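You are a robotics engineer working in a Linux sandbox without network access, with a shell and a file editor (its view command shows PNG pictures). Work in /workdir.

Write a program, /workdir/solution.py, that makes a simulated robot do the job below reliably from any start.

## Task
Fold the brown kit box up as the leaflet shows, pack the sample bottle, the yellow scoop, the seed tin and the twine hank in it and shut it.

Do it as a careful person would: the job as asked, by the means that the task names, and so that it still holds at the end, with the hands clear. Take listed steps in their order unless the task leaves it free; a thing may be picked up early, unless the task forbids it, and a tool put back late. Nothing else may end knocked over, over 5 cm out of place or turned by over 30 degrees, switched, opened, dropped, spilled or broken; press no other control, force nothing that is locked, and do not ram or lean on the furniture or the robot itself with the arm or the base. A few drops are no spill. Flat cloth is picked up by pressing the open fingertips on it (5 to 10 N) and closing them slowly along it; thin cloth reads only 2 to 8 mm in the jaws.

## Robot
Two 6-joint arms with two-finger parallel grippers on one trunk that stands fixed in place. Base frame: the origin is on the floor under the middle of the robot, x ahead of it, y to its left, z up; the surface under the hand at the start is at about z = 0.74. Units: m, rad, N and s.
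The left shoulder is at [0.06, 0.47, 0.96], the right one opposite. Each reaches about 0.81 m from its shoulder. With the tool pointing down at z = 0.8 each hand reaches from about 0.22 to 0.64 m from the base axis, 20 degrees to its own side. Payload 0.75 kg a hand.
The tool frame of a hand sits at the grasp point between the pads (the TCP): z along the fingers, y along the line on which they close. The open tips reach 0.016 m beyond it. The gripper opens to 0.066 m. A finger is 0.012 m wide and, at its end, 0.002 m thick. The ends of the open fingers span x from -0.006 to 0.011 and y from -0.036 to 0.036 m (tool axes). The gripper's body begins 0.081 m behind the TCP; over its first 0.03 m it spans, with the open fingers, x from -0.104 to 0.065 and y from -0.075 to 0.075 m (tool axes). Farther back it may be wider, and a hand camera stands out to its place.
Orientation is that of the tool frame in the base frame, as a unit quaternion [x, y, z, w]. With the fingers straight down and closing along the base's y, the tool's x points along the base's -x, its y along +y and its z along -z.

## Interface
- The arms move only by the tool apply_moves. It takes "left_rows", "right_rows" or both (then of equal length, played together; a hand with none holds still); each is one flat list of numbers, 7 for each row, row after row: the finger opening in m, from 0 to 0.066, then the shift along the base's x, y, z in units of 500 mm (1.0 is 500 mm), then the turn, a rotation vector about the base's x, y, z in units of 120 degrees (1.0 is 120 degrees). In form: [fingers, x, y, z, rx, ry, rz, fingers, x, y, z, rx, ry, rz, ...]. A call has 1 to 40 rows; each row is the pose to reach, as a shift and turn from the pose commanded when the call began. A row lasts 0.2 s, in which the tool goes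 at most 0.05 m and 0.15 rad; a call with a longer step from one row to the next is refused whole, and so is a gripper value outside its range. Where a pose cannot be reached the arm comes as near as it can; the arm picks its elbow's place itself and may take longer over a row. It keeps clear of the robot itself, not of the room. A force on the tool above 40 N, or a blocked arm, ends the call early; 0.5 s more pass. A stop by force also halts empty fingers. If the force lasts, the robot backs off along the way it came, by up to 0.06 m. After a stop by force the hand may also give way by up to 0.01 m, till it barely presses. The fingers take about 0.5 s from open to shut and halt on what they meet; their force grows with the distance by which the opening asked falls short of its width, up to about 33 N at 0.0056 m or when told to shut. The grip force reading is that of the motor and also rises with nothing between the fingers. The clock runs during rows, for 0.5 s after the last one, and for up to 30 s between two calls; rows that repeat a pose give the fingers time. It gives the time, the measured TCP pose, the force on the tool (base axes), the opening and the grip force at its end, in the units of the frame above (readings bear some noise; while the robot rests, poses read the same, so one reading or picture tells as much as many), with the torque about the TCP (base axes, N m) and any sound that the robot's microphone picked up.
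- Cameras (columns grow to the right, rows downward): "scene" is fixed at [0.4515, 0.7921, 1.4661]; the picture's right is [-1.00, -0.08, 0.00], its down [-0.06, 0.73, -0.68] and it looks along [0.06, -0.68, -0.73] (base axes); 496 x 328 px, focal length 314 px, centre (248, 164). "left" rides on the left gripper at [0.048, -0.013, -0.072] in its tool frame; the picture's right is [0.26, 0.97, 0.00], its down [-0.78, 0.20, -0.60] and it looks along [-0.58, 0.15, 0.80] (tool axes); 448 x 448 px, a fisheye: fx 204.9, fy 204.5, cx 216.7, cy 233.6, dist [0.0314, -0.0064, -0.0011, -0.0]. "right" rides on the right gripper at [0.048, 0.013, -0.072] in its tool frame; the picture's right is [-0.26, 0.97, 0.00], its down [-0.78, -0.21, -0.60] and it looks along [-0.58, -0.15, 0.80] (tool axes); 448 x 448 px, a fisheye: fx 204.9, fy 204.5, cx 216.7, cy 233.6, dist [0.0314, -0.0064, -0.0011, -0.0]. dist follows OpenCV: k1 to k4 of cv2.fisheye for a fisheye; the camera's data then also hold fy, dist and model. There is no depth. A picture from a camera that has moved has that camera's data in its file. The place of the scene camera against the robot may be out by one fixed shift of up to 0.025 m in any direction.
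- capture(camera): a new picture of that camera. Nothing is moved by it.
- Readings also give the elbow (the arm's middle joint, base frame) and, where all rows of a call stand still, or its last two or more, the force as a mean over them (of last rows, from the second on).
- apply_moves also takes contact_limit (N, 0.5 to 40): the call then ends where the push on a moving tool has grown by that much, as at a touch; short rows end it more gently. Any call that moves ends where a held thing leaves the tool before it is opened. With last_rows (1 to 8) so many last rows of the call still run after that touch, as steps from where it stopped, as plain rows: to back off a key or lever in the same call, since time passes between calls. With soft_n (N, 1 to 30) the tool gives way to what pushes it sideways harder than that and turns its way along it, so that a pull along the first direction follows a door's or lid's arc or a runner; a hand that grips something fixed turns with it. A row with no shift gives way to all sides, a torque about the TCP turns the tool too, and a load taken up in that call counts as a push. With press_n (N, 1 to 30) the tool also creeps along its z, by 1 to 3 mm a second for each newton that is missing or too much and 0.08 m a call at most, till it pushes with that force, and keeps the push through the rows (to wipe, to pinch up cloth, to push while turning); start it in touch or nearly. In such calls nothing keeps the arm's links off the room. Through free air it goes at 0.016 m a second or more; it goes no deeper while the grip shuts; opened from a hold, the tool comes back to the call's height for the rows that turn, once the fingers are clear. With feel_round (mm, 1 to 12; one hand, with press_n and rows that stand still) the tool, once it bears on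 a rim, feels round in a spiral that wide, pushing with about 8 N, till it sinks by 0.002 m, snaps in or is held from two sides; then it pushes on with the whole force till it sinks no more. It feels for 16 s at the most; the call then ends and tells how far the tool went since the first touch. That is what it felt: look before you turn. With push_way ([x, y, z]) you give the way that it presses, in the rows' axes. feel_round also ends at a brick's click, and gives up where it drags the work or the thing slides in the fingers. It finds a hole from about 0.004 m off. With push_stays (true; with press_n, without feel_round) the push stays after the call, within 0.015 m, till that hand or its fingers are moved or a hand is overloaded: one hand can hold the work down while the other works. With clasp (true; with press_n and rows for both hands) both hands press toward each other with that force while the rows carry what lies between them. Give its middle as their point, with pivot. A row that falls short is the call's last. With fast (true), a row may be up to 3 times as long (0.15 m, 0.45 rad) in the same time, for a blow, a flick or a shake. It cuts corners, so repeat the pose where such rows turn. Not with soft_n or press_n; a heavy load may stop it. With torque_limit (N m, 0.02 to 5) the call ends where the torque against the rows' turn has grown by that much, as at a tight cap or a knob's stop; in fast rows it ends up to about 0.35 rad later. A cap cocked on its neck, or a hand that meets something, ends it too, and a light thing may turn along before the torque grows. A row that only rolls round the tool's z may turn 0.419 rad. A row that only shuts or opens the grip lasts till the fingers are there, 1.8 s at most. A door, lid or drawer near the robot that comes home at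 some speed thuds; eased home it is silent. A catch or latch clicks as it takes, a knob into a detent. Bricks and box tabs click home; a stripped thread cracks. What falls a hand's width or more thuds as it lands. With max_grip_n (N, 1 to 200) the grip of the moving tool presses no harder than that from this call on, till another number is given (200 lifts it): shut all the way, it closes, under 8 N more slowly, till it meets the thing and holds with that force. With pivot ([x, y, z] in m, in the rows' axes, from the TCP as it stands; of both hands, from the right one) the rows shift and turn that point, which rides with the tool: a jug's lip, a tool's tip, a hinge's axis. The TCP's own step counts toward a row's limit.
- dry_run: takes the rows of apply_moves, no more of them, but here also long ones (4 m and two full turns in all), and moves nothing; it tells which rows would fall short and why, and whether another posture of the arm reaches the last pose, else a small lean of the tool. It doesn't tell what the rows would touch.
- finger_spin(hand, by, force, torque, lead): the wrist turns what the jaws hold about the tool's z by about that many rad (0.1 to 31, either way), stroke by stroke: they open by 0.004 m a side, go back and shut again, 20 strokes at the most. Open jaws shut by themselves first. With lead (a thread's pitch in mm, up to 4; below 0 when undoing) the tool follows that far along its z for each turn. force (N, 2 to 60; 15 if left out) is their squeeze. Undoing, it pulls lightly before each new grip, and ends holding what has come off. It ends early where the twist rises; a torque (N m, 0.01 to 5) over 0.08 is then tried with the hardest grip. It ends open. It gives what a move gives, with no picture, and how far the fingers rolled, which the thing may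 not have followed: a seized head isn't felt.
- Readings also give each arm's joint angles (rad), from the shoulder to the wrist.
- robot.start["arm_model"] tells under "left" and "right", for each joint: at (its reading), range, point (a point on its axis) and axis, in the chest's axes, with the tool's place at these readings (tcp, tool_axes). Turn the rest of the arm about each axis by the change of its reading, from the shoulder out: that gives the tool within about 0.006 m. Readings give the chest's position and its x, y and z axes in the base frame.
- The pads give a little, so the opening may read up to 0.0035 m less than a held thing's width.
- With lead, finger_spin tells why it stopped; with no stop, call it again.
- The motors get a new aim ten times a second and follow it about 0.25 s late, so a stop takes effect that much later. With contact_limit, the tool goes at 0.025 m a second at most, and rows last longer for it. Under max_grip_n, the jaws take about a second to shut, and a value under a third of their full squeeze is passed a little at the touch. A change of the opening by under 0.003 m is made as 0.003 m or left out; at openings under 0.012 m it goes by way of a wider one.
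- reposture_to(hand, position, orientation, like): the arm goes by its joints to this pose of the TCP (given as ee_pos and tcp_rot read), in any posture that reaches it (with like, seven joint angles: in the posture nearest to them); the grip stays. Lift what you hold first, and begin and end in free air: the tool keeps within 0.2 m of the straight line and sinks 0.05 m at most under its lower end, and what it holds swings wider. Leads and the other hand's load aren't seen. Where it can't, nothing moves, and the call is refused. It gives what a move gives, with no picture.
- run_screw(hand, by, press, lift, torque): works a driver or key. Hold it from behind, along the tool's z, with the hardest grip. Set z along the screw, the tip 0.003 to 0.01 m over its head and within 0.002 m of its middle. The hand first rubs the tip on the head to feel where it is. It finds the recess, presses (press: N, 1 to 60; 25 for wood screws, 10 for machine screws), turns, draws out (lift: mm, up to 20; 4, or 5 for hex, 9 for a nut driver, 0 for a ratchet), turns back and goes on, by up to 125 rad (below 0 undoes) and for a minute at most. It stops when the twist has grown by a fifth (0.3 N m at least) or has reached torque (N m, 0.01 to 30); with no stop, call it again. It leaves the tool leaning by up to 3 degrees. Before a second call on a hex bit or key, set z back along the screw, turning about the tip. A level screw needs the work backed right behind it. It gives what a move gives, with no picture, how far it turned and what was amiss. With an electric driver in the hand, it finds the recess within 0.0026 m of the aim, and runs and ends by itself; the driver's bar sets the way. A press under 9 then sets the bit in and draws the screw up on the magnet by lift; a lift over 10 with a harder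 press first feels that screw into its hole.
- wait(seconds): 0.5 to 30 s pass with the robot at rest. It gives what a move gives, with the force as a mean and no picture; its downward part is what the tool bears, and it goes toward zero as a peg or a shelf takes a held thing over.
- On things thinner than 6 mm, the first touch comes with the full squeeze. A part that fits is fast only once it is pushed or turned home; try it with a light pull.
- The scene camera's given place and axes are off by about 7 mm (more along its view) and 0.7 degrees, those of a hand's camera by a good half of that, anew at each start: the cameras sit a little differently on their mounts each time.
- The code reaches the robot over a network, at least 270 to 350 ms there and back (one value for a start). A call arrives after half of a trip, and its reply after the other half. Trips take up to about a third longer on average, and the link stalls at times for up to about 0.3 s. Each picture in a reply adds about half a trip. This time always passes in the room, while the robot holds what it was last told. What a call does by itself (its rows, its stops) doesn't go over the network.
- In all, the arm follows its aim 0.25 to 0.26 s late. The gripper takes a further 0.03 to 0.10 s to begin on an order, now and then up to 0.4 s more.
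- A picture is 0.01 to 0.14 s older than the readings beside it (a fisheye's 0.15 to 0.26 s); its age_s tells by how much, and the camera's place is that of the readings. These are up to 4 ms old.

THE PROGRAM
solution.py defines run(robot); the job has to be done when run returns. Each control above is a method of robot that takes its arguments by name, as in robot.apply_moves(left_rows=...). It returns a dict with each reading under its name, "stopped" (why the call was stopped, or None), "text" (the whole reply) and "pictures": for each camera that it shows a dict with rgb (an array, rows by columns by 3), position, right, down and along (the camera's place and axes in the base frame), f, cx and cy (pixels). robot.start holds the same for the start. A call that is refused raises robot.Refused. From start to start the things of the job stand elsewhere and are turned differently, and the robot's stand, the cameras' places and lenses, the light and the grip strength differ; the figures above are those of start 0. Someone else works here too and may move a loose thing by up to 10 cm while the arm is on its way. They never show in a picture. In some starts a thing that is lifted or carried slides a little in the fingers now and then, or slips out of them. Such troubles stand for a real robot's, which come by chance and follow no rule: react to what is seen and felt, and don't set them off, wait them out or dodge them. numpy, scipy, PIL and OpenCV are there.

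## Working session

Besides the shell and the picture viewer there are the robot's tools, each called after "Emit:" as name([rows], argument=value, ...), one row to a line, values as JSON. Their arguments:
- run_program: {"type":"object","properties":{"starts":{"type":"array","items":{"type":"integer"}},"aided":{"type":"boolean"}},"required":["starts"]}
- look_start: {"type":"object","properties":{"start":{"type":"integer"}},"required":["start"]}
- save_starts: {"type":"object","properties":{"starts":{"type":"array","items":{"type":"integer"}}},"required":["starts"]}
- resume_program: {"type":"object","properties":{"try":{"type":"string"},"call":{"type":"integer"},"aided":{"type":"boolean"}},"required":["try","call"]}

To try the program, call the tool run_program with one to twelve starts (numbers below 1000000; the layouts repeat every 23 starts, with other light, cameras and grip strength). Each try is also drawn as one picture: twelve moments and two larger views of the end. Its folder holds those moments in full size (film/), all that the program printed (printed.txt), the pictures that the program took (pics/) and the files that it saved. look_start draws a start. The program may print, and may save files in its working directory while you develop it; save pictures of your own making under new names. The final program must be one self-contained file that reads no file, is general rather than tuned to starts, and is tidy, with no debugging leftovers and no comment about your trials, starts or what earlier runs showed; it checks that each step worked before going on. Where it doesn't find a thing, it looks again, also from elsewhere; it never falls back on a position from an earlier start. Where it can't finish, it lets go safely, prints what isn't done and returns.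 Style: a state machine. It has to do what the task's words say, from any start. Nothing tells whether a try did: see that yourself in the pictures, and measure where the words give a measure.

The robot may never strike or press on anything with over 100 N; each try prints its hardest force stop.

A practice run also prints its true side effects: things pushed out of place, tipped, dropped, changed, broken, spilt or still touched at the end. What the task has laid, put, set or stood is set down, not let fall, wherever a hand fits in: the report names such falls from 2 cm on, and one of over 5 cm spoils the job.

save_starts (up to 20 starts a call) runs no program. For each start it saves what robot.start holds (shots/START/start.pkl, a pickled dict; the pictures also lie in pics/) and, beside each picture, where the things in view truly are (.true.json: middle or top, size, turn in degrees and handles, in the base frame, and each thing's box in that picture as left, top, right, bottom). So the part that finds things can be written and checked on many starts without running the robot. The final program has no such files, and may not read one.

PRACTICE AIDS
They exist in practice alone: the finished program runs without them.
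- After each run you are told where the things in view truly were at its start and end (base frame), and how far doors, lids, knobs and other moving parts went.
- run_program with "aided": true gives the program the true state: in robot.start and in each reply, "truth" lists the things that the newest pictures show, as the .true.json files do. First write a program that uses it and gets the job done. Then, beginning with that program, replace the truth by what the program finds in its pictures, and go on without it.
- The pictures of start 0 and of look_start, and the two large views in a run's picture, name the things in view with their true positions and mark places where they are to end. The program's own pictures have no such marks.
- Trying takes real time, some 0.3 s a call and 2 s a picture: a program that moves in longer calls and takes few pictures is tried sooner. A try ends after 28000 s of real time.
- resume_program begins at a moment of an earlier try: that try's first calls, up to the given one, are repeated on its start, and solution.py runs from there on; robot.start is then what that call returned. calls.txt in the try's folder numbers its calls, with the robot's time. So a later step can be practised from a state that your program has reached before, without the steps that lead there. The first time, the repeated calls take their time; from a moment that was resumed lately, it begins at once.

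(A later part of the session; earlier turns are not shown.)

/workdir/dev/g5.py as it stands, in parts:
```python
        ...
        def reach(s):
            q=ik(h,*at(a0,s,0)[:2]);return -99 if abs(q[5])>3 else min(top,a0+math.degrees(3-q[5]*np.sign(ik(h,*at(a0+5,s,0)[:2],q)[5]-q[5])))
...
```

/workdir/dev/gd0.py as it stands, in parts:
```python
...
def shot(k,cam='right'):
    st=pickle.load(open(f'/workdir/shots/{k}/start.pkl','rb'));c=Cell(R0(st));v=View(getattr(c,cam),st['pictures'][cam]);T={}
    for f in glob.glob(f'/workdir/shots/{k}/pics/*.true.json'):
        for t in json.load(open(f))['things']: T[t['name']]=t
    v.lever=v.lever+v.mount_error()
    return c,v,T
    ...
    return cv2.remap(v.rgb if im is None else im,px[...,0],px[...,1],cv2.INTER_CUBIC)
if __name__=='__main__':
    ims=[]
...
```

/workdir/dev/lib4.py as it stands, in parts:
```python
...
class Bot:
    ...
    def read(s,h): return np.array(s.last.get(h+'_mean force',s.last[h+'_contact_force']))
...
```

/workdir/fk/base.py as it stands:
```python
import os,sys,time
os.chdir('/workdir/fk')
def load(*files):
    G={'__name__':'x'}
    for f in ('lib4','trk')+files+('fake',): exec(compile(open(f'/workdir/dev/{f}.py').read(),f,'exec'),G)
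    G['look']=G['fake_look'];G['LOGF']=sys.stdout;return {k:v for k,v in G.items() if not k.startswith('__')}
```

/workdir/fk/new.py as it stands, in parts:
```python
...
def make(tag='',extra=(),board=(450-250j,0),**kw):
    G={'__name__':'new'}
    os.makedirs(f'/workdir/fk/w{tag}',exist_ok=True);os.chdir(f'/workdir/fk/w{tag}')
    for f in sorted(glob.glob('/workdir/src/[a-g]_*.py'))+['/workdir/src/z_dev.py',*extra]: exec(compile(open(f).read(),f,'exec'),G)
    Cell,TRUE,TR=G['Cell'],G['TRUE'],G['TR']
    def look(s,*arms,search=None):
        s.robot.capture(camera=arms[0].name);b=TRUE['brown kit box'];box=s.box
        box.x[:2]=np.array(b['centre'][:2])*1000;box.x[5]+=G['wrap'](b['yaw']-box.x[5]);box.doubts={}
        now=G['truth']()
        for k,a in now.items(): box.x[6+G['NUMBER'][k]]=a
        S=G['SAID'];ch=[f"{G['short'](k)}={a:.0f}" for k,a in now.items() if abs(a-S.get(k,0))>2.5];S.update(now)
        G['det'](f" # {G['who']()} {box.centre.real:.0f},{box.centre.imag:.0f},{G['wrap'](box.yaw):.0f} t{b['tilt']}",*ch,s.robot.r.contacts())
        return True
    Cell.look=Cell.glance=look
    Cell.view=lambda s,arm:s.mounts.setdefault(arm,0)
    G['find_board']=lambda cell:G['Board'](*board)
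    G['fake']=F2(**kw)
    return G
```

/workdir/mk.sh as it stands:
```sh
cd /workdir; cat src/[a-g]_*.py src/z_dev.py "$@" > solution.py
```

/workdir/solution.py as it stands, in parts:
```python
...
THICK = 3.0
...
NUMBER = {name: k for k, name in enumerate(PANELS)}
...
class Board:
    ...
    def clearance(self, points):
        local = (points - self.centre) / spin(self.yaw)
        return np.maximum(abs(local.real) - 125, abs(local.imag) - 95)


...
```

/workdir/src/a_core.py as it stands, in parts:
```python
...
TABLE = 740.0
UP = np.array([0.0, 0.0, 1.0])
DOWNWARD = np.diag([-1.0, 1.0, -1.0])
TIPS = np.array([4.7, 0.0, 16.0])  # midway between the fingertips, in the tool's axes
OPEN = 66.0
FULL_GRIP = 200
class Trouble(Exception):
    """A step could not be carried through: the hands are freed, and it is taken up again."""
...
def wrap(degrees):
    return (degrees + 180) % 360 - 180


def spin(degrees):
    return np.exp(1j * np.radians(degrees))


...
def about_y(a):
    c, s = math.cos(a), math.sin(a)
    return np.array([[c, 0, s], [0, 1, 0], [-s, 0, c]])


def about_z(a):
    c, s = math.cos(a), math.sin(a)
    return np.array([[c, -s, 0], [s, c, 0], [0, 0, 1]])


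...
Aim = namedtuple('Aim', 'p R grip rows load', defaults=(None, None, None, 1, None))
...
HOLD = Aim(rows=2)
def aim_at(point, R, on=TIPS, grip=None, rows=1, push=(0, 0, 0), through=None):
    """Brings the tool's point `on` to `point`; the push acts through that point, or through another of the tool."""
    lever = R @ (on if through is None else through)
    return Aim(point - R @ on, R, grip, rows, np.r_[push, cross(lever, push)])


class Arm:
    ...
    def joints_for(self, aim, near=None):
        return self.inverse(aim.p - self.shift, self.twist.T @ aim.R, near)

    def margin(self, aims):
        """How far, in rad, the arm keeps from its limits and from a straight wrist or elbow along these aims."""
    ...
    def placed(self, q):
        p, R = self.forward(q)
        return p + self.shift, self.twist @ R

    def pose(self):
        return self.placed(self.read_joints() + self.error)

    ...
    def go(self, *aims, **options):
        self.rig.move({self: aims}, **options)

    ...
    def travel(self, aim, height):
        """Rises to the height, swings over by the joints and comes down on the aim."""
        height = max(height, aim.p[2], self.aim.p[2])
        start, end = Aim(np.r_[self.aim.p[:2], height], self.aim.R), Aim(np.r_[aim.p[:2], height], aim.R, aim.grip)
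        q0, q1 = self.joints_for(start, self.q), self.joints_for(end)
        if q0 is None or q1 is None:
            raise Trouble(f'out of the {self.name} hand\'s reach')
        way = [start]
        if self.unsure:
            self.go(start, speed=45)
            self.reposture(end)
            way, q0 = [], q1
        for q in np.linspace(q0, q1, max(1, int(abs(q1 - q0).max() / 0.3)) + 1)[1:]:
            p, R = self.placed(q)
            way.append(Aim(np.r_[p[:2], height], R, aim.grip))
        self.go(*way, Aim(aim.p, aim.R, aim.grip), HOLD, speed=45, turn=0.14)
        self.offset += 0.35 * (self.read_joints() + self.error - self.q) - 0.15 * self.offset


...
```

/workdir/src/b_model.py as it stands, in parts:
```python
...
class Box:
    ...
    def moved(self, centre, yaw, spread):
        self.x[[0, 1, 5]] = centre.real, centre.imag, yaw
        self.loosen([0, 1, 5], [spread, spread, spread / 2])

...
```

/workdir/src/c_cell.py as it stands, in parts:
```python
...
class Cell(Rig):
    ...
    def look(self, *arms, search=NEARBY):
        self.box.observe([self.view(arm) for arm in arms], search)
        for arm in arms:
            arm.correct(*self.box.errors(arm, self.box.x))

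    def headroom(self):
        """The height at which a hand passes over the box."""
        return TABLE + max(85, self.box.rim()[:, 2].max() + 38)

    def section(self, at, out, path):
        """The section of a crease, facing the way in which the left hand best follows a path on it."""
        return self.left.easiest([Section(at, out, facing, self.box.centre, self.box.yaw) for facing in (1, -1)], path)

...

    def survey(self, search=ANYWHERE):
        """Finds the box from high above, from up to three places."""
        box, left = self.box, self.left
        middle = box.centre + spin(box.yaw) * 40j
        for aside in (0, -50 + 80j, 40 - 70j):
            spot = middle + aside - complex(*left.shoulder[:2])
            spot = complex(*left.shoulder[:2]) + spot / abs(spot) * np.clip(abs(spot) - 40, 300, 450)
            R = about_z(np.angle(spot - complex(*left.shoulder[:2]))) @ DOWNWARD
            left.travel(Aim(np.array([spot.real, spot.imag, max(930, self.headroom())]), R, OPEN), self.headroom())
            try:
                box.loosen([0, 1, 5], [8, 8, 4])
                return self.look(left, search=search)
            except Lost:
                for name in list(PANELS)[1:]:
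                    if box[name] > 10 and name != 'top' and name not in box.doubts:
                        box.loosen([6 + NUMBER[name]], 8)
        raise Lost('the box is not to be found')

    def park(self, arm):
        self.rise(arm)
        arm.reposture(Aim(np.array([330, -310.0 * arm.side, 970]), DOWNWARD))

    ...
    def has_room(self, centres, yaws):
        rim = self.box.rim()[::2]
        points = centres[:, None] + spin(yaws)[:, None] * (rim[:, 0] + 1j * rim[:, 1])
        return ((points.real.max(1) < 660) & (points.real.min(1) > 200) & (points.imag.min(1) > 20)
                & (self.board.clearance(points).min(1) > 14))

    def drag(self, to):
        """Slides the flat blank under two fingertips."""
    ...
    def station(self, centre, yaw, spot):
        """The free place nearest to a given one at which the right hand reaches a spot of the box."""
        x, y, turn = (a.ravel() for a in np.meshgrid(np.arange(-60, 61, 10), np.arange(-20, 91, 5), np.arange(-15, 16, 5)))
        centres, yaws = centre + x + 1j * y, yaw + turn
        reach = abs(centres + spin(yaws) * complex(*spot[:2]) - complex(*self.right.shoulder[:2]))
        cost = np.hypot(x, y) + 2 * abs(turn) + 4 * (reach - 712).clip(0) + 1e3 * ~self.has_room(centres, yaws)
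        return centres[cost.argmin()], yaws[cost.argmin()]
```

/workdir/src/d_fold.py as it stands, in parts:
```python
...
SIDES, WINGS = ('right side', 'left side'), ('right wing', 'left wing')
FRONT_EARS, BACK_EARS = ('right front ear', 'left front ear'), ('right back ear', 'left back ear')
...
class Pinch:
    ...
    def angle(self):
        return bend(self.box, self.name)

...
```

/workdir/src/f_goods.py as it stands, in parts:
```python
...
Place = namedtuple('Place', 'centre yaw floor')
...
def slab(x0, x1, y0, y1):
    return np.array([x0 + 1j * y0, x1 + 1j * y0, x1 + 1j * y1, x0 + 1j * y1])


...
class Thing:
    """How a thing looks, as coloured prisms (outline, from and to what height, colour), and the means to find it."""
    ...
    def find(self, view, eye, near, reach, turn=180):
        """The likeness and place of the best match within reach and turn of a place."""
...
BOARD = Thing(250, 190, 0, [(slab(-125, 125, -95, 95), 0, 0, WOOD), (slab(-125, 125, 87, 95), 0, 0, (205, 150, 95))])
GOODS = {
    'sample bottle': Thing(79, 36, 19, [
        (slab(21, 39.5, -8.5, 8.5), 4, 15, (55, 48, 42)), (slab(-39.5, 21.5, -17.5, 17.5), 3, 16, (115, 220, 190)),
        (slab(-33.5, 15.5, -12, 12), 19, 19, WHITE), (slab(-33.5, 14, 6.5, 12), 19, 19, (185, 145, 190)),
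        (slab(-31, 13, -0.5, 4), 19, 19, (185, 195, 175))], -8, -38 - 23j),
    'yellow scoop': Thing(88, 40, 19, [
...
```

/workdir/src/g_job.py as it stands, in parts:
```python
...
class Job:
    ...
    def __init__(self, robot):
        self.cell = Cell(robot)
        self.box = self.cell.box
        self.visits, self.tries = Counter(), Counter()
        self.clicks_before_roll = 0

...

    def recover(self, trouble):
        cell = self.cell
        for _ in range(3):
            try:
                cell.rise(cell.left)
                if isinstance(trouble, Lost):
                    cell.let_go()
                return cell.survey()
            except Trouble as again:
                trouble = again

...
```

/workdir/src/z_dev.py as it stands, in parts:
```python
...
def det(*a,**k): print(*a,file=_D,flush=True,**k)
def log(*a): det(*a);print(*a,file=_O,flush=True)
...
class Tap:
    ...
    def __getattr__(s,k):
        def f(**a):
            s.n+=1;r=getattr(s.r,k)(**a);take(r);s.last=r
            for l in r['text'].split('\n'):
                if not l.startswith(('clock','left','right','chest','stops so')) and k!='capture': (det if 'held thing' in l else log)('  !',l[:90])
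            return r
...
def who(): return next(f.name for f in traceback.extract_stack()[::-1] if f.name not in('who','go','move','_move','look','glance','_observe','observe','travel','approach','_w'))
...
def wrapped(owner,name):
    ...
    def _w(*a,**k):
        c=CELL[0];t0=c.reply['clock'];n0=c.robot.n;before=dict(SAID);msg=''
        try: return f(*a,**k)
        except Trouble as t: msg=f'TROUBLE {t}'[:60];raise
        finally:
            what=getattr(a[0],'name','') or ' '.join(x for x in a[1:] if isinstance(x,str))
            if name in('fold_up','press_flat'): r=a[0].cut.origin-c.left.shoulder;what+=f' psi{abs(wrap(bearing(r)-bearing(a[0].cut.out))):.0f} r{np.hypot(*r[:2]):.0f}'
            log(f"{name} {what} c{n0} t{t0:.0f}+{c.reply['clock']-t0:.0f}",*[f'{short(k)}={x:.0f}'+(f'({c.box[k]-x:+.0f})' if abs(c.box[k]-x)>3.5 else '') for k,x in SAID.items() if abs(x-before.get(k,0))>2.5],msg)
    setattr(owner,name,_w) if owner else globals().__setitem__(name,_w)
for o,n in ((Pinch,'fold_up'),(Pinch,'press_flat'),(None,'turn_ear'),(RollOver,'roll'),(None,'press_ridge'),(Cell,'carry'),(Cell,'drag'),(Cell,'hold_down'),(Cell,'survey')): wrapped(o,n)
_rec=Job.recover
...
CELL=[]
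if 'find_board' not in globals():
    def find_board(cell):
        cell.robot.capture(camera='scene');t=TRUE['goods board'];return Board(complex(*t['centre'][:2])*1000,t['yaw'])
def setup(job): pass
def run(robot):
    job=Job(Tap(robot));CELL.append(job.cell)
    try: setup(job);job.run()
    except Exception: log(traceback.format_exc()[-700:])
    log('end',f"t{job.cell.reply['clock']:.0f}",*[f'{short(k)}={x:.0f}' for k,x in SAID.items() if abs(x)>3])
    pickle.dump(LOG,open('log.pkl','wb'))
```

```bash
cd /workdir; cat >> src/f_goods.py <<'E'


def find_board(cell):
    for arm, centre in ((cell.left, 430), (cell.right, 450 - 200j), (cell.right, 500 - 50j), (cell.right, 400 - 320j)):
        cell.overlook(arm, centre)
        view = cell.view(arm)
        likeness, place = BOARD.find(view, cell.box.eye(view, cell.box.x), Place(450 - 160j, 0, TABLE + 10), 250)
        if arm is cell.right:
            cell.park(arm)
        if likeness > 0.5:
            return place
    raise Trouble('the goods board is not to be found')


class Grasp(namedtuple('Grasp', 'lean facing skew')):
    """Jaws across a good: the hand leans along it for reach, and may stand askew where it only moves it nearer."""

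    def aim(self, good, place, up=0, grip=None, rows=1):
        R = about_z(math.radians(place.yaw + self.facing + self.skew)) @ about_y(math.radians(self.lean)) @ DOWNWARD
        at = place.centre + spin(place.yaw) * good.grip
        return aim_at(np.array([at.real, at.imag, place.floor + 10 + up]), R, TIPS - 6 * UP, grip, rows)

    def strain(self, arm, good, place):
        """How awkward this grasp is for an arm; endless where it is out of reach."""
        path = [self.aim(good, place, 70), self.aim(good, place)]
        if arm.margin(path) < 0.07:
            return math.inf
        return abs(self.lean) + 1.5 * abs(self.skew) + 8 * abs(arm.joints_for(path[1])[5]) + 1.5 * abs(self.lean > 15)


STRAIGHT = [Grasp(lean, facing, 0) for lean in range(-25, 26, 5) for facing in (0, 180)]
ASKEW = [Grasp(lean, facing, skew) for lean in range(-45, 31, 5) for facing in (0, 180) for skew in range(-30, 31, 10)]


class Packer:
    """The left hand puts the goods in the box. What it cannot take squarely is first set down where it can."""
    CARRY = 60  # how high above the table a good is carried

    def __init__(self, cell):
        self.cell, self.box = cell, cell.box
        self.places, self.packed = {}, set()

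    def in_box(self, points):
        return (points - self.box.centre) / spin(self.box.yaw)

    def floor_at(self, centre):
        local = self.in_box(centre)
        if abs(local.real) < 100 and abs(local.imag) < 66:
            return TABLE + THICK
        return TABLE + 10 * (self.cell.off_board(centre) < 0)

    def spot(self, view, name, near, reach, turn=180):
        """Notes where a good shows in a picture, and tells whether it does."""
        eye = self.box.eye(view, self.box.x)
        likeness, place = GOODS[name].find(view, eye, near, reach, turn)
        if self.floor_at(place.centre) != place.floor:
            likeness, place = GOODS[name].find(view, eye, place._replace(floor=self.floor_at(place.centre)), 20, 12)
        if likeness > 0.66:
            self.places[name] = place
        return likeness > 0.66

    def search(self):
        """Looks from above, from one place after another, for the goods whose place is not known."""
        cell, board = self.cell, self.cell.board.centre
        for arm, centre in ((cell.right, board), (cell.right, board + 40 + 70j), (cell.left, self.box.centre),
                            (cell.left, 430 + 30j), (cell.right, board - 40 - 70j), (cell.left, self.box.centre + 90j)):
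            missing = [name for name in GOODS if name not in self.places]
            if not missing:
                return
            cell.take_over(arm)
            cell.overlook(arm, centre)
            view = cell.view(arm)
            for name in missing:
                self.spot(view, name, Place(centre, 0, self.floor_at(centre)), 190)
        if len(self.places) < len(GOODS):
            raise Trouble('a good is not to be found')

    def slots(self, name):
        centre = self.box.centre + spin(self.box.yaw) * GOODS[name].slot
        return [Place(centre, self.box.yaw + flip, TABLE + THICK) for flip in (0, 180)]

    def straight_grasp(self, name, place):
        """The left hand's best grasp for taking a good from a place into its slot, and its strain."""
        left, good = self.cell.left, GOODS[name]
        strains = [grasp.strain(left, good, place) for grasp in STRAIGHT]
        return min(((strain + min(grasp.strain(left, good, slot) for slot in self.slots(name)) / 2, grasp)
                    for strain, grasp in zip(strains, STRAIGHT) if strain < math.inf), default=(math.inf, None))

    def plan(self, name):
        """The strain, the arm and the grasp for a good's next move, and whether that ends in the box."""
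        cell, place = self.cell, self.places[name]
        strain, grasp = self.straight_grasp(name, place)
        if grasp and strain < math.inf:
            return strain - 100 * (strain < 60), cell.left, grasp, True
        return min(((grasp.strain(arm, GOODS[name], place) + 30, arm, grasp, False)
                    for arm in (cell.right, cell.left) for grasp in ASKEW), key=lambda plan: plan[0])

    def relay_place(self, name, arm, grasp):
        """A free place, wholly on the board or off it, that suits both this grasp and the left hand's next one."""
        cell, good = self.cell, GOODS[name]
        x, y, yaws = (a.ravel() for a in np.meshgrid(np.arange(345, 540, 15), np.arange(-120, 130, 15), np.arange(0, 360, 20)))
        centres = x + 1j * y
        corners = centres[:, None] + spin(yaws)[:, None] * slab(-good.length / 2, good.length / 2, -32, 32)
        off, local = cell.off_board(corners), self.in_box(corners)
        free = ((off.min(1) > 12) | (off.max(1) < -10)) & (np.maximum(abs(local.real) - 135, -100 - local.imag).min(1) > 0)
        for other, place in self.places.items():
            local = (np.c_[corners, centres] - place.centre) / spin(place.yaw)
            free &= (other == name) | (np.maximum(abs(local.real) - GOODS[other].length / 2, abs(local.imag) - 22).min(1) > 12)
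        far = np.maximum(abs(centres - complex(*cell.left.shoulder[:2])), abs(centres - complex(*arm.shoulder[:2])) - 2 * abs(grasp.lean))
        best = math.inf, None
        for k in np.flatnonzero(free)[np.argsort(far[free], kind='stable')][:400]:
            place = Place(centres[k], yaws[k], self.floor_at(centres[k]))
            strain = grasp.strain(arm, good, place) + abs(wrap(yaws[k] - self.places[name].yaw)) / 12 + far[k] / 10
            if strain < best[0]:
                best = min(best, (strain + self.straight_grasp(name, place)[0], place), key=lambda choice: choice[0])
        if best[1] is None:
            raise Trouble(f'no place to set the {name} down')
        return best[1]

    def holds(self, arm, name):
        if not -9 < arm.gap - GOODS[name].width < 10:
            self.places.pop(name, None)
            raise Trouble(f'the {name} is not in the jaws')

    def hover(self, name):
        """Brings a hand over a good and looks whether it still lies there."""
        for _ in range(4):
            strain, arm, grasp, final = self.plan(name)
            if strain == math.inf:
                break
            self.cell.take_over(arm)
            near = self.places.pop(name)
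            arm.travel(grasp.aim(GOODS[name], near, 65, OPEN), self.cell.clear_height(arm))
            view = self.cell.view(arm)
            if not (self.spot(view, name, near, 35, 12) or self.spot(view, name, near, 130)):
                break
            place = self.places[name]
            if abs(place.centre - near.centre) < 16 and abs(wrap(place.yaw - near.yaw)) < 15 and \
                    grasp.strain(arm, GOODS[name], place) < math.inf:
                return arm, grasp, final
        self.places.pop(name, None)
        raise Trouble(f'the {name} is not where a hand can take it')

    def pick(self, name, arm, grasp):
        good, place = GOODS[name], self.places[name]
        opening = good.width + (9 if place.floor == TABLE + THICK else 22 + abs(grasp.skew))
        arm.go(grasp.aim(good, place, 45, opening), grasp.aim(good, place, 12), grasp.aim(good, place, rows=3), HOLD, speed=16)
        arm.go(Aim(grip=0), HOLD, grip_n=10)
        self.holds(arm, name)
        arm.go(grasp.aim(good, place, TABLE + self.CARRY - place.floor), speed=15)
        self.holds(arm, name)

    def slid(self, name, arm, grasp, place):
        """How far along the jaws a held good lies from where it should, with the hand over this place."""
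        good, view = GOODS[name], self.cell.view(arm)
        shift = arm.pose()[0] - grasp.aim(good, place).p
        held = Place(place.centre + complex(*shift[:2]), place.yaw, place.floor + shift[2])
        likeness, seen = good.find(view, self.box.eye(view, self.box.x), held, 16, 0)
        return ((seen.centre - held.centre) / spin(place.yaw)).real if likeness > 0.55 else 0

    def put(self, name, arm, grasp, place):
        """Sets the held good down; the place is asked for anew once the hand is over it."""
        good = GOODS[name]
        arm.travel(grasp.aim(good, place(), TABLE + self.CARRY - place().floor), 0)
        self.holds(arm, name)
        if place().floor == TABLE + THICK:
            self.cell.look(arm)
        along = self.slid(name, arm, grasp, place())
        aimed = place()._replace(centre=place().centre - spin(place().yaw) * along)
        arm.go(grasp.aim(good, aimed, 50), grasp.aim(good, aimed, 24), speed=14)
        arm.go(grasp.aim(good, aimed, 6, rows=3), grasp.aim(good, aimed, -2.5, rows=3), HOLD)
        self.holds(arm, name)
        self.places[name] = place()
        arm.go(grasp.aim(good, aimed, -1, arm.gap + 7, 3), HOLD, grasp.aim(good, aimed, 22, rows=3),
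               grasp.aim(good, aimed, 50), grasp.aim(good, aimed, 75, OPEN), HOLD, speed=18, grip_n=FULL_GRIP)

    def check(self, view, names):
        """Counts as packed those of these goods that show inside the box, clear of where the lid's flaps go."""
        for name in names:
            self.packed.discard(name)
            near, good = self.places.pop(name), GOODS[name]
            if self.spot(view, name, near, 30, 12):
                place = self.places[name]
                corners = self.in_box(place.centre + spin(place.yaw) * np.concatenate([part[0] for part in good.parts]))
                if abs(corners.real).max() < 92 and -49 < corners.imag.min() and corners.imag.max() < 62:
                    self.packed.add(name)

    def move_one(self):
        self.search()
        name = min((name for name in GOODS if name not in self.packed), key=lambda name: self.plan(name)[0])
        arm, grasp, final = self.hover(name)
        if final:
            flip = np.argmin([grasp.strain(arm, GOODS[name], slot) for slot in self.slots(name)])
            self.pick(name, arm, grasp)
            self.put(name, arm, grasp, lambda: self.slots(name)[flip])
            self.cell.look(arm)
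            self.check(self.cell.view(arm), [name])
        else:
            relay = self.relay_place(name, arm, grasp)
            self.pick(name, arm, grasp)
            self.put(name, arm, grasp, lambda: relay)
E
python - <<'E'
p='/workdir/src/c_cell.py';s=open(p).read()
def rep(a,b):
    global s
    assert s.count(a)==1,(s.count(a),a);s=s.replace(a,b)
rep('''            spot = middle + aside - complex(*left.shoulder[:2])
            spot = complex(*left.shoulder[:2]) + spot / abs(spot) * np.clip(abs(spot) - 40, 300, 450)
            R = about_z(np.angle(spot - complex(*left.shoulder[:2]))) @ DOWNWARD
            left.travel(Aim(np.array([spot.real, spot.imag, max(930, self.headroom())]), R, OPEN), self.headroom())
''','''            self.overlook(left, middle + aside)
''')
rep('''    def survey(self''','''    def overlook(self, arm, centre):
        """Takes a hand high up, to where its camera has a good view of a place."""
        way = centre - complex(*arm.shoulder[:2])
        spot = complex(*arm.shoulder[:2]) + way / abs(way) * np.clip(abs(way) - 40, 300, 480)
        height = max(930, self.clear_height(arm))
        arm.travel(Aim(np.array([spot.real, spot.imag, height]), about_z(np.angle(way)) @ DOWNWARD, OPEN), self.clear_height(arm))

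    def take_over(self, arm):
        """Gets the other hand out of the way, if it is near the middle."""
        other = self.left if arm is self.right else self.right
        if other.aim.p[1] * -other.side < 290:
            self.park(other)

    def survey(self''')
rep('''    def section(self''','''    def clear_height(self, arm):
        """The same, but lower for a hand that is on the near side of the lid."""
        behind = self.box.local(arm.aim.p)[1] > 60 and arm is self.left
        return self.headroom() if behind else TABLE + 95

    def off_board(self, points):
        """How far points lie outside the goods board; under 0 on it."""
        local = (points - self.board.centre) / spin(self.board.yaw)
        return np.maximum(abs(local.real) - 125, abs(local.imag) - 95)

    def section(self''')
s=s.replace("self.board.clearance(","self.off_board(")
rep("max(930, self.clear_height(arm))","max(930, self.headroom() if arm is self.left else 0)")
rep("@ DOWNWARD, OPEN), self.clear_height(arm))","@ DOWNWARD, OPEN), height)")
open(p,'w').write(s)
p='/workdir/fk/new.py';s=open(p).read()
rep("G['Board'](*board)","G['Place'](*board,750)");open(p,'w').write(s)
p='/workdir/src/z_dev.py';s=open(p).read()
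a=s.index("if 'find_board' not in");b=s.index("def setup")
s=s[:a]+'''def good_err(name,place):
    t=TRUE.get(name)
    if not t: return ''
    d=(place.centre-complex(*t['centre'][:2])*1000);return f"d{d.real:.0f},{d.imag:.0f},{wrap(place.yaw-t['yaw']):.0f} z{t['centre'][2]*1000:.0f} t{t.get('tilt')}"
_find=Thing.find
def _w(s,view,eye,near,reach,turn=180):
    l,p=_find(s,view,eye,near,reach,turn);name=next((n for n,g in GOODS.items() if g is s),'goods board')
    view.rec.setdefault('finds',[]).append((name,eye,near,reach,turn,l,p));det(f" #{len(LOG)-1} {who()} {name[-6:]} {l:.2f} {p.centre.real:.0f},{p.centre.imag:.0f},{p.yaw:.0f},{p.floor:.0f} r{reach}",good_err(name,p));return l,p
Thing.find=_w
def inbox():
    b=TRUE.get('brown kit box');out=[]
    for n in GOODS:
        if n in TRUE and b:
            t=TRUE[n];d=(complex(*t['centre'][:2])-complex(*b['centre'][:2]))*1000/spin(b['yaw']);out.append(f"{n[-4:]}:{d.real:.0f},{d.imag:.0f},{t['centre'][2]*1000-740:.0f},{wrap(2*(t['yaw']-b['yaw']))/2:.0f}")
    return ' '.join(out)
'''+s[b:]
rep("(Cell,'survey')):","(Cell,'survey'),(Packer,'put'),(Packer,'search')):")
rep("if abs(x)>3])\n","if abs(x)>3],inbox())\n")
rep("            log(f\"{name} {what}","            if name=='put': what+=' '+a[2].name[0]+str(tuple(a[3])).replace(' ','')\n            if name!='search' or c.robot.n>n0: log(f\"{name} {what}")
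rep("            s.n+=1;r=","            if s.n and s.last['clock']>OPT.get('cap',1700): raise SystemError('time cap')\n            s.n+=1;r=")
open(p,'w').write(s)
p='/workdir/src/g_job.py';s=open(p).read()
rep("        self.box = self.cell.box\n","        self.box, self.packer = self.cell.box, Packer(self.cell)\n")
rep('''    def recover(''','''    def pack(self):
        """pack the goods"""
        if len(self.packer.packed) < len(GOODS):
            self.packer.move_one()
            return self.pack
        return None

    def recover(''')
open(p,'w').write(s)
E
cat > dev/s_goods.py <<'E'
def setup(job):
    OPT['cap']=420
    def raise_sides():
        """x"""
        c=job.cell;to=430+340j-spin(job.box.yaw)*50j
        if abs(job.box.centre-to)>25: c.drag(to)
        return job.pack
    job.raise_sides=raise_sides
E
bash mk.sh dev/s_goods.py; cd dev; cat > gd5.py <<'E'
from gd0 import *
import time
for k in range(23):
    c,v,T=shot(k);g=[T[n] for n in GOODS];m=np.mean([complex(*t['centre'][:2]) for t in g])*1000;t0=time.time()
    c.board=Place(m,g[0]['yaw'],750);c.box.x[6+NUMBER['back']]=42
    for n in SIDES+FRONT_EARS+BACK_EARS+WINGS+('front','top','inner'): c.box.x[6+NUMBER[n]]=90
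    s=c.station(390+215j,-10,(30,-63,46));c.box.moved(*s,1);P=Packer(c);out=[f'{s[0].real:.0f},{s[0].imag:.0f},{s[1]:.0f}']
    P.places={n:Place(complex(*T[n]['centre'][:2])*1000,T[n]['yaw'],750) for n in GOODS}
    try:
      for _ in range(9):
        loose=[n for n in GOODS if n not in P.packed]
        if not loose: break
        n=min(loose,key=lambda n:P.plan(n)[0]);st,arm,gr,fin=P.plan(n)
        if fin: P.packed.add(n);P.places[n]=P.slots(n)[0];out.append(f'L{gr.lean}')
        else: r=P.places[n]=P.relay_place(n,arm,gr);out.append(f'{arm.name[0]}{gr.lean}/{gr.skew}>{r.centre.real:.0f},{r.centre.imag:.0f}'+'b'*int(r.floor>745))
    except Trouble as t: out.append(str(t))
    print(k,*out,f'{time.time()-t0:.1f}s')
E
python gd5.py
```

```text
0 390,215,-10 L-25 r0/0>345,0 L0 r-25/0>345,30 L0 r-40/-20>345,45 L0 1.9s
1 390,215,-10 r0/0>345,15 L0 r0/0>345,15 L0 r0/0>345,15 L0 r-5/0>345,15 L0 1.2s
2 390,215,-10 r0/0>345,0 L0 r0/0>345,0 L0 r0/0>345,0 L0 r0/0>345,0 L0 3.3s
3 390,215,-10 L-20 r0/0>405,-15b L-5 r-15/0>345,75 L0 r-25/0>345,45 L0 1.1s
4 390,215,-10 L0 L10 r0/0>345,-15b L0 r0/0>375,-15b L0 1.1s
5 390,215,-10 r0/0>345,0 L0 r0/0>345,0 L0 r0/0>345,0 L0 r0/0>345,0 L0 2.6s
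6 390,215,-10 r0/0>345,0 L0 r0/0>345,0 L0 r0/0>345,0 L0 r0/0>345,0 L0 3.2s
7 390,215,-10 r0/0>345,0 L0 r0/0>345,0 L0 r0/0>345,0 L0 r0/0>345,0 L0 3.5s
8 390,215,-10 r0/0>345,0 L0 r0/0>345,0 L0 r0/0>345,0 L0 r0/0>345,0 L0 2.4s
9 390,215,-10 L-5 r0/0>345,45 L0 r0/0>345,45 L0 r0/0>345,-75b L-5 1.2s
10 380,220,-5 L0 L0 L0 L-15 0.1s
11 390,215,-10 L0 r0/0>390,-15b L0 r-15/0>405,0b L0 r-30/0>390,-15b L0 1.2s
12 390,215,-10 r0/0>345,0 L0 r0/0>345,0 L0 r0/0>345,0 L0 r0/0>345,0 L0 3.6s
13 390,215,-10 L-10 r0/0>345,0 L0 r-35/0>345,45 L0 l-40/0>345,75 L0 1.5s
14 390,215,-10 L0 L-15 r0/0>345,-15b L0 r0/0>345,-15b L0 1.4s
15 390,215,-10 r0/0>345,0 L0 r0/0>345,0 L0 r0/0>345,0 L0 r0/0>345,0 L0 4.7s
16 390,215,-10 r0/0>345,0 L0 r0/0>345,0 L0 r0/0>345,0 L0 r0/0>345,0 L0 4.5s
17 390,215,-10 r0/0>345,0 L0 r-15/0>345,15 L0 r-25/0>345,30 L0 r-45/-10>345,60 L0 2.6s
18 390,215,-10 r0/0>345,0 L0 r0/0>345,0 L0 r0/0>345,0 L0 r0/0>345,0 L0 3.1s
19 390,215,-10 r0/0>345,0 L0 r0/0>345,0 L0 r0/0>345,0 L0 r-10/0>345,15 L0 4.2s
20 390,215,-10 r0/0>345,0 L0 r0/0>345,0 L0 r0/0>345,0 L0 r0/0>345,0 L0 3.2s
21 390,215,-10 r0/0>345,0 L0 r0/0>345,0 L0 r0/0>345,0 L0 r0/0>345,0 L0 2.9s
22 390,215,-10 r0/0>345,0 L0 r0/0>345,0 L0 r0/0>345,0 L0 r0/0>345,0 L0 2.2s
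```

```bash
cd /workdir/fk; cat > n4.py <<'E'
# goods logic on the replica, with make-believe goods
import sys;sys.path.insert(0,'/workdir/fk')
from new import *
def pretend(G,centre=528-68j,yaw=-90):
    spin=G['spin'];Place=G['Place'];P=G['Packer'];where={n:Place(centre+spin(yaw)*d,yaw,750) for n,d in zip(G['GOODS'],(-48+45j,58+45j,-55-40j,55-40j))}
    def spot(s,view,name,near,reach,turn=180):
        if abs(where[name].centre-near.centre)<reach*1.2: s.places[name]=where[name];return True
    put=P.put
    def put2(s,name,arm,grasp,place): put(s,name,arm,grasp,place);where[name]=s.places[name]
    P.spot=spot;P.holds=lambda *a:0;P.slid=lambda *a:0;P.put=put2
if __name__=='__main__':
    G=make('x',extra=['/workdir/dev/s_goods.py'],board=(528-68j,-90),c=(0.42,0.25),yaw=30);pretend(G)
    G['run'](G['fake']);print(open('out.txt').read())
E
python n4.py
```

```text
   STOP  [array([56., 31.,  8.])] [ 0.4  0.1  1.9 -0.   1.1 -0. ]
Not done: could not pack the goods, nor what follows it.
   STOP  [array([47., 26., 10.])] [ 0.5 -0.1  2.   0.   1.2  0.5]
The right hand could not be parked.
drag  c3 t4+8 
search  c8 t13+3 
put seed tin l(-25,0,0) c15 t27+12 
put twine hank r(0,180,0) c27 t53+9 
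put twine hank l(0,0,0) c37 t75+11 
RECOVER out of the right hand's reach
survey  c46 t92+2 
search  c48 t94+3 
  ! stopped in row 11: the force on the tool passed its limit
RECOVER in row 11: the force on the tool passed its limit
survey  c51 t101+4 
RECOVER out of the right hand's reach
survey  c56 t107+2 
RECOVER out of the right hand's reach
survey  c59 t111+2 
RECOVER out of the right hand's reach
survey  c62 t114+2 
RECOVER out of the right hand's reach
survey  c65 t118+2 
RECOVER out of the right hand's reach
survey  c68 t122+2 
RECOVER out of the right hand's reach
survey  c71 t125+2 
RECOVER out of the right hand's reach
survey  c74 t129+2 
RECOVER out of the right hand's reach
survey  c77 t132+2 
RECOVER out of the right hand's reach
survey  c80 t136+2 
  ! stopped in row 1: the force on the tool passed its limit
end t142 
```

```bash
cd /workdir; python - <<'E'
p='/workdir/src/a_core.py';s=open(p).read()
def rep(a,b):
    global s
    assert s.count(a)==1,(s.count(a),a);s=s.replace(a,b)
rep('''        height = max(height, aim.p[2], self.aim.p[2])
        start, end = Aim(np.r_[self.aim.p[:2], height], self.aim.R), Aim(np.r_[aim.p[:2], height], aim.R, aim.grip)
''','''        start, end = (Aim(np.r_[a.p[:2], max(height, a.p[2])], a.R, grip) for a, grip in ((self.aim, None), (aim, aim.grip)))
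''')
rep('''        for q in np.linspace(q0, q1, max(1, int(abs(q1 - q0).max() / 0.3)) + 1)[1:]:
            p, R = self.placed(q)
            way.append(Aim(np.r_[p[:2], height], R, aim.grip))
''','''        for f in np.linspace(0, 1, int(abs(q1 - q0).max() / 0.3) + 2)[1:]:
            p, R = self.placed(q0 + (q1 - q0) * f)
            way.append(Aim(np.r_[p[:2], end.p[2] if self.unsure else start.p[2] + (end.p[2] - start.p[2]) * f], R, aim.grip))
''')
rep('''            way, q0 = [], q1
''','''            way, start, q0 = [], end, q1
''')
rep("end.p[2] if self.unsure else start.p[2]","start.p[2]")
rep("Rises to the height, swings","Rises to the height at least, swings")
open(p,'w').write(s)
E
cd fk; python n4.py
```

```text
drag  c3 t4+8 
search  c8 t12+3 
put seed tin l(-25,0,0) c15 t26+12 
put twine hank r(0,180,0) c27 t52+9 
put twine hank l(0,0,0) c37 t74+12 
put yellow scoop r(-25,180,0) c47 t94+9 
put yellow scoop l(0,0,0) c58 t118+13 
put sample bottle r(-40,180,-20) c69 t140+9 
put sample bottle l(0,0,0) c79 t162+12 
end t182 
```

```bash
cd /workdir; bash mk.sh dev/s_goods.py
```

```text
(no output)
```

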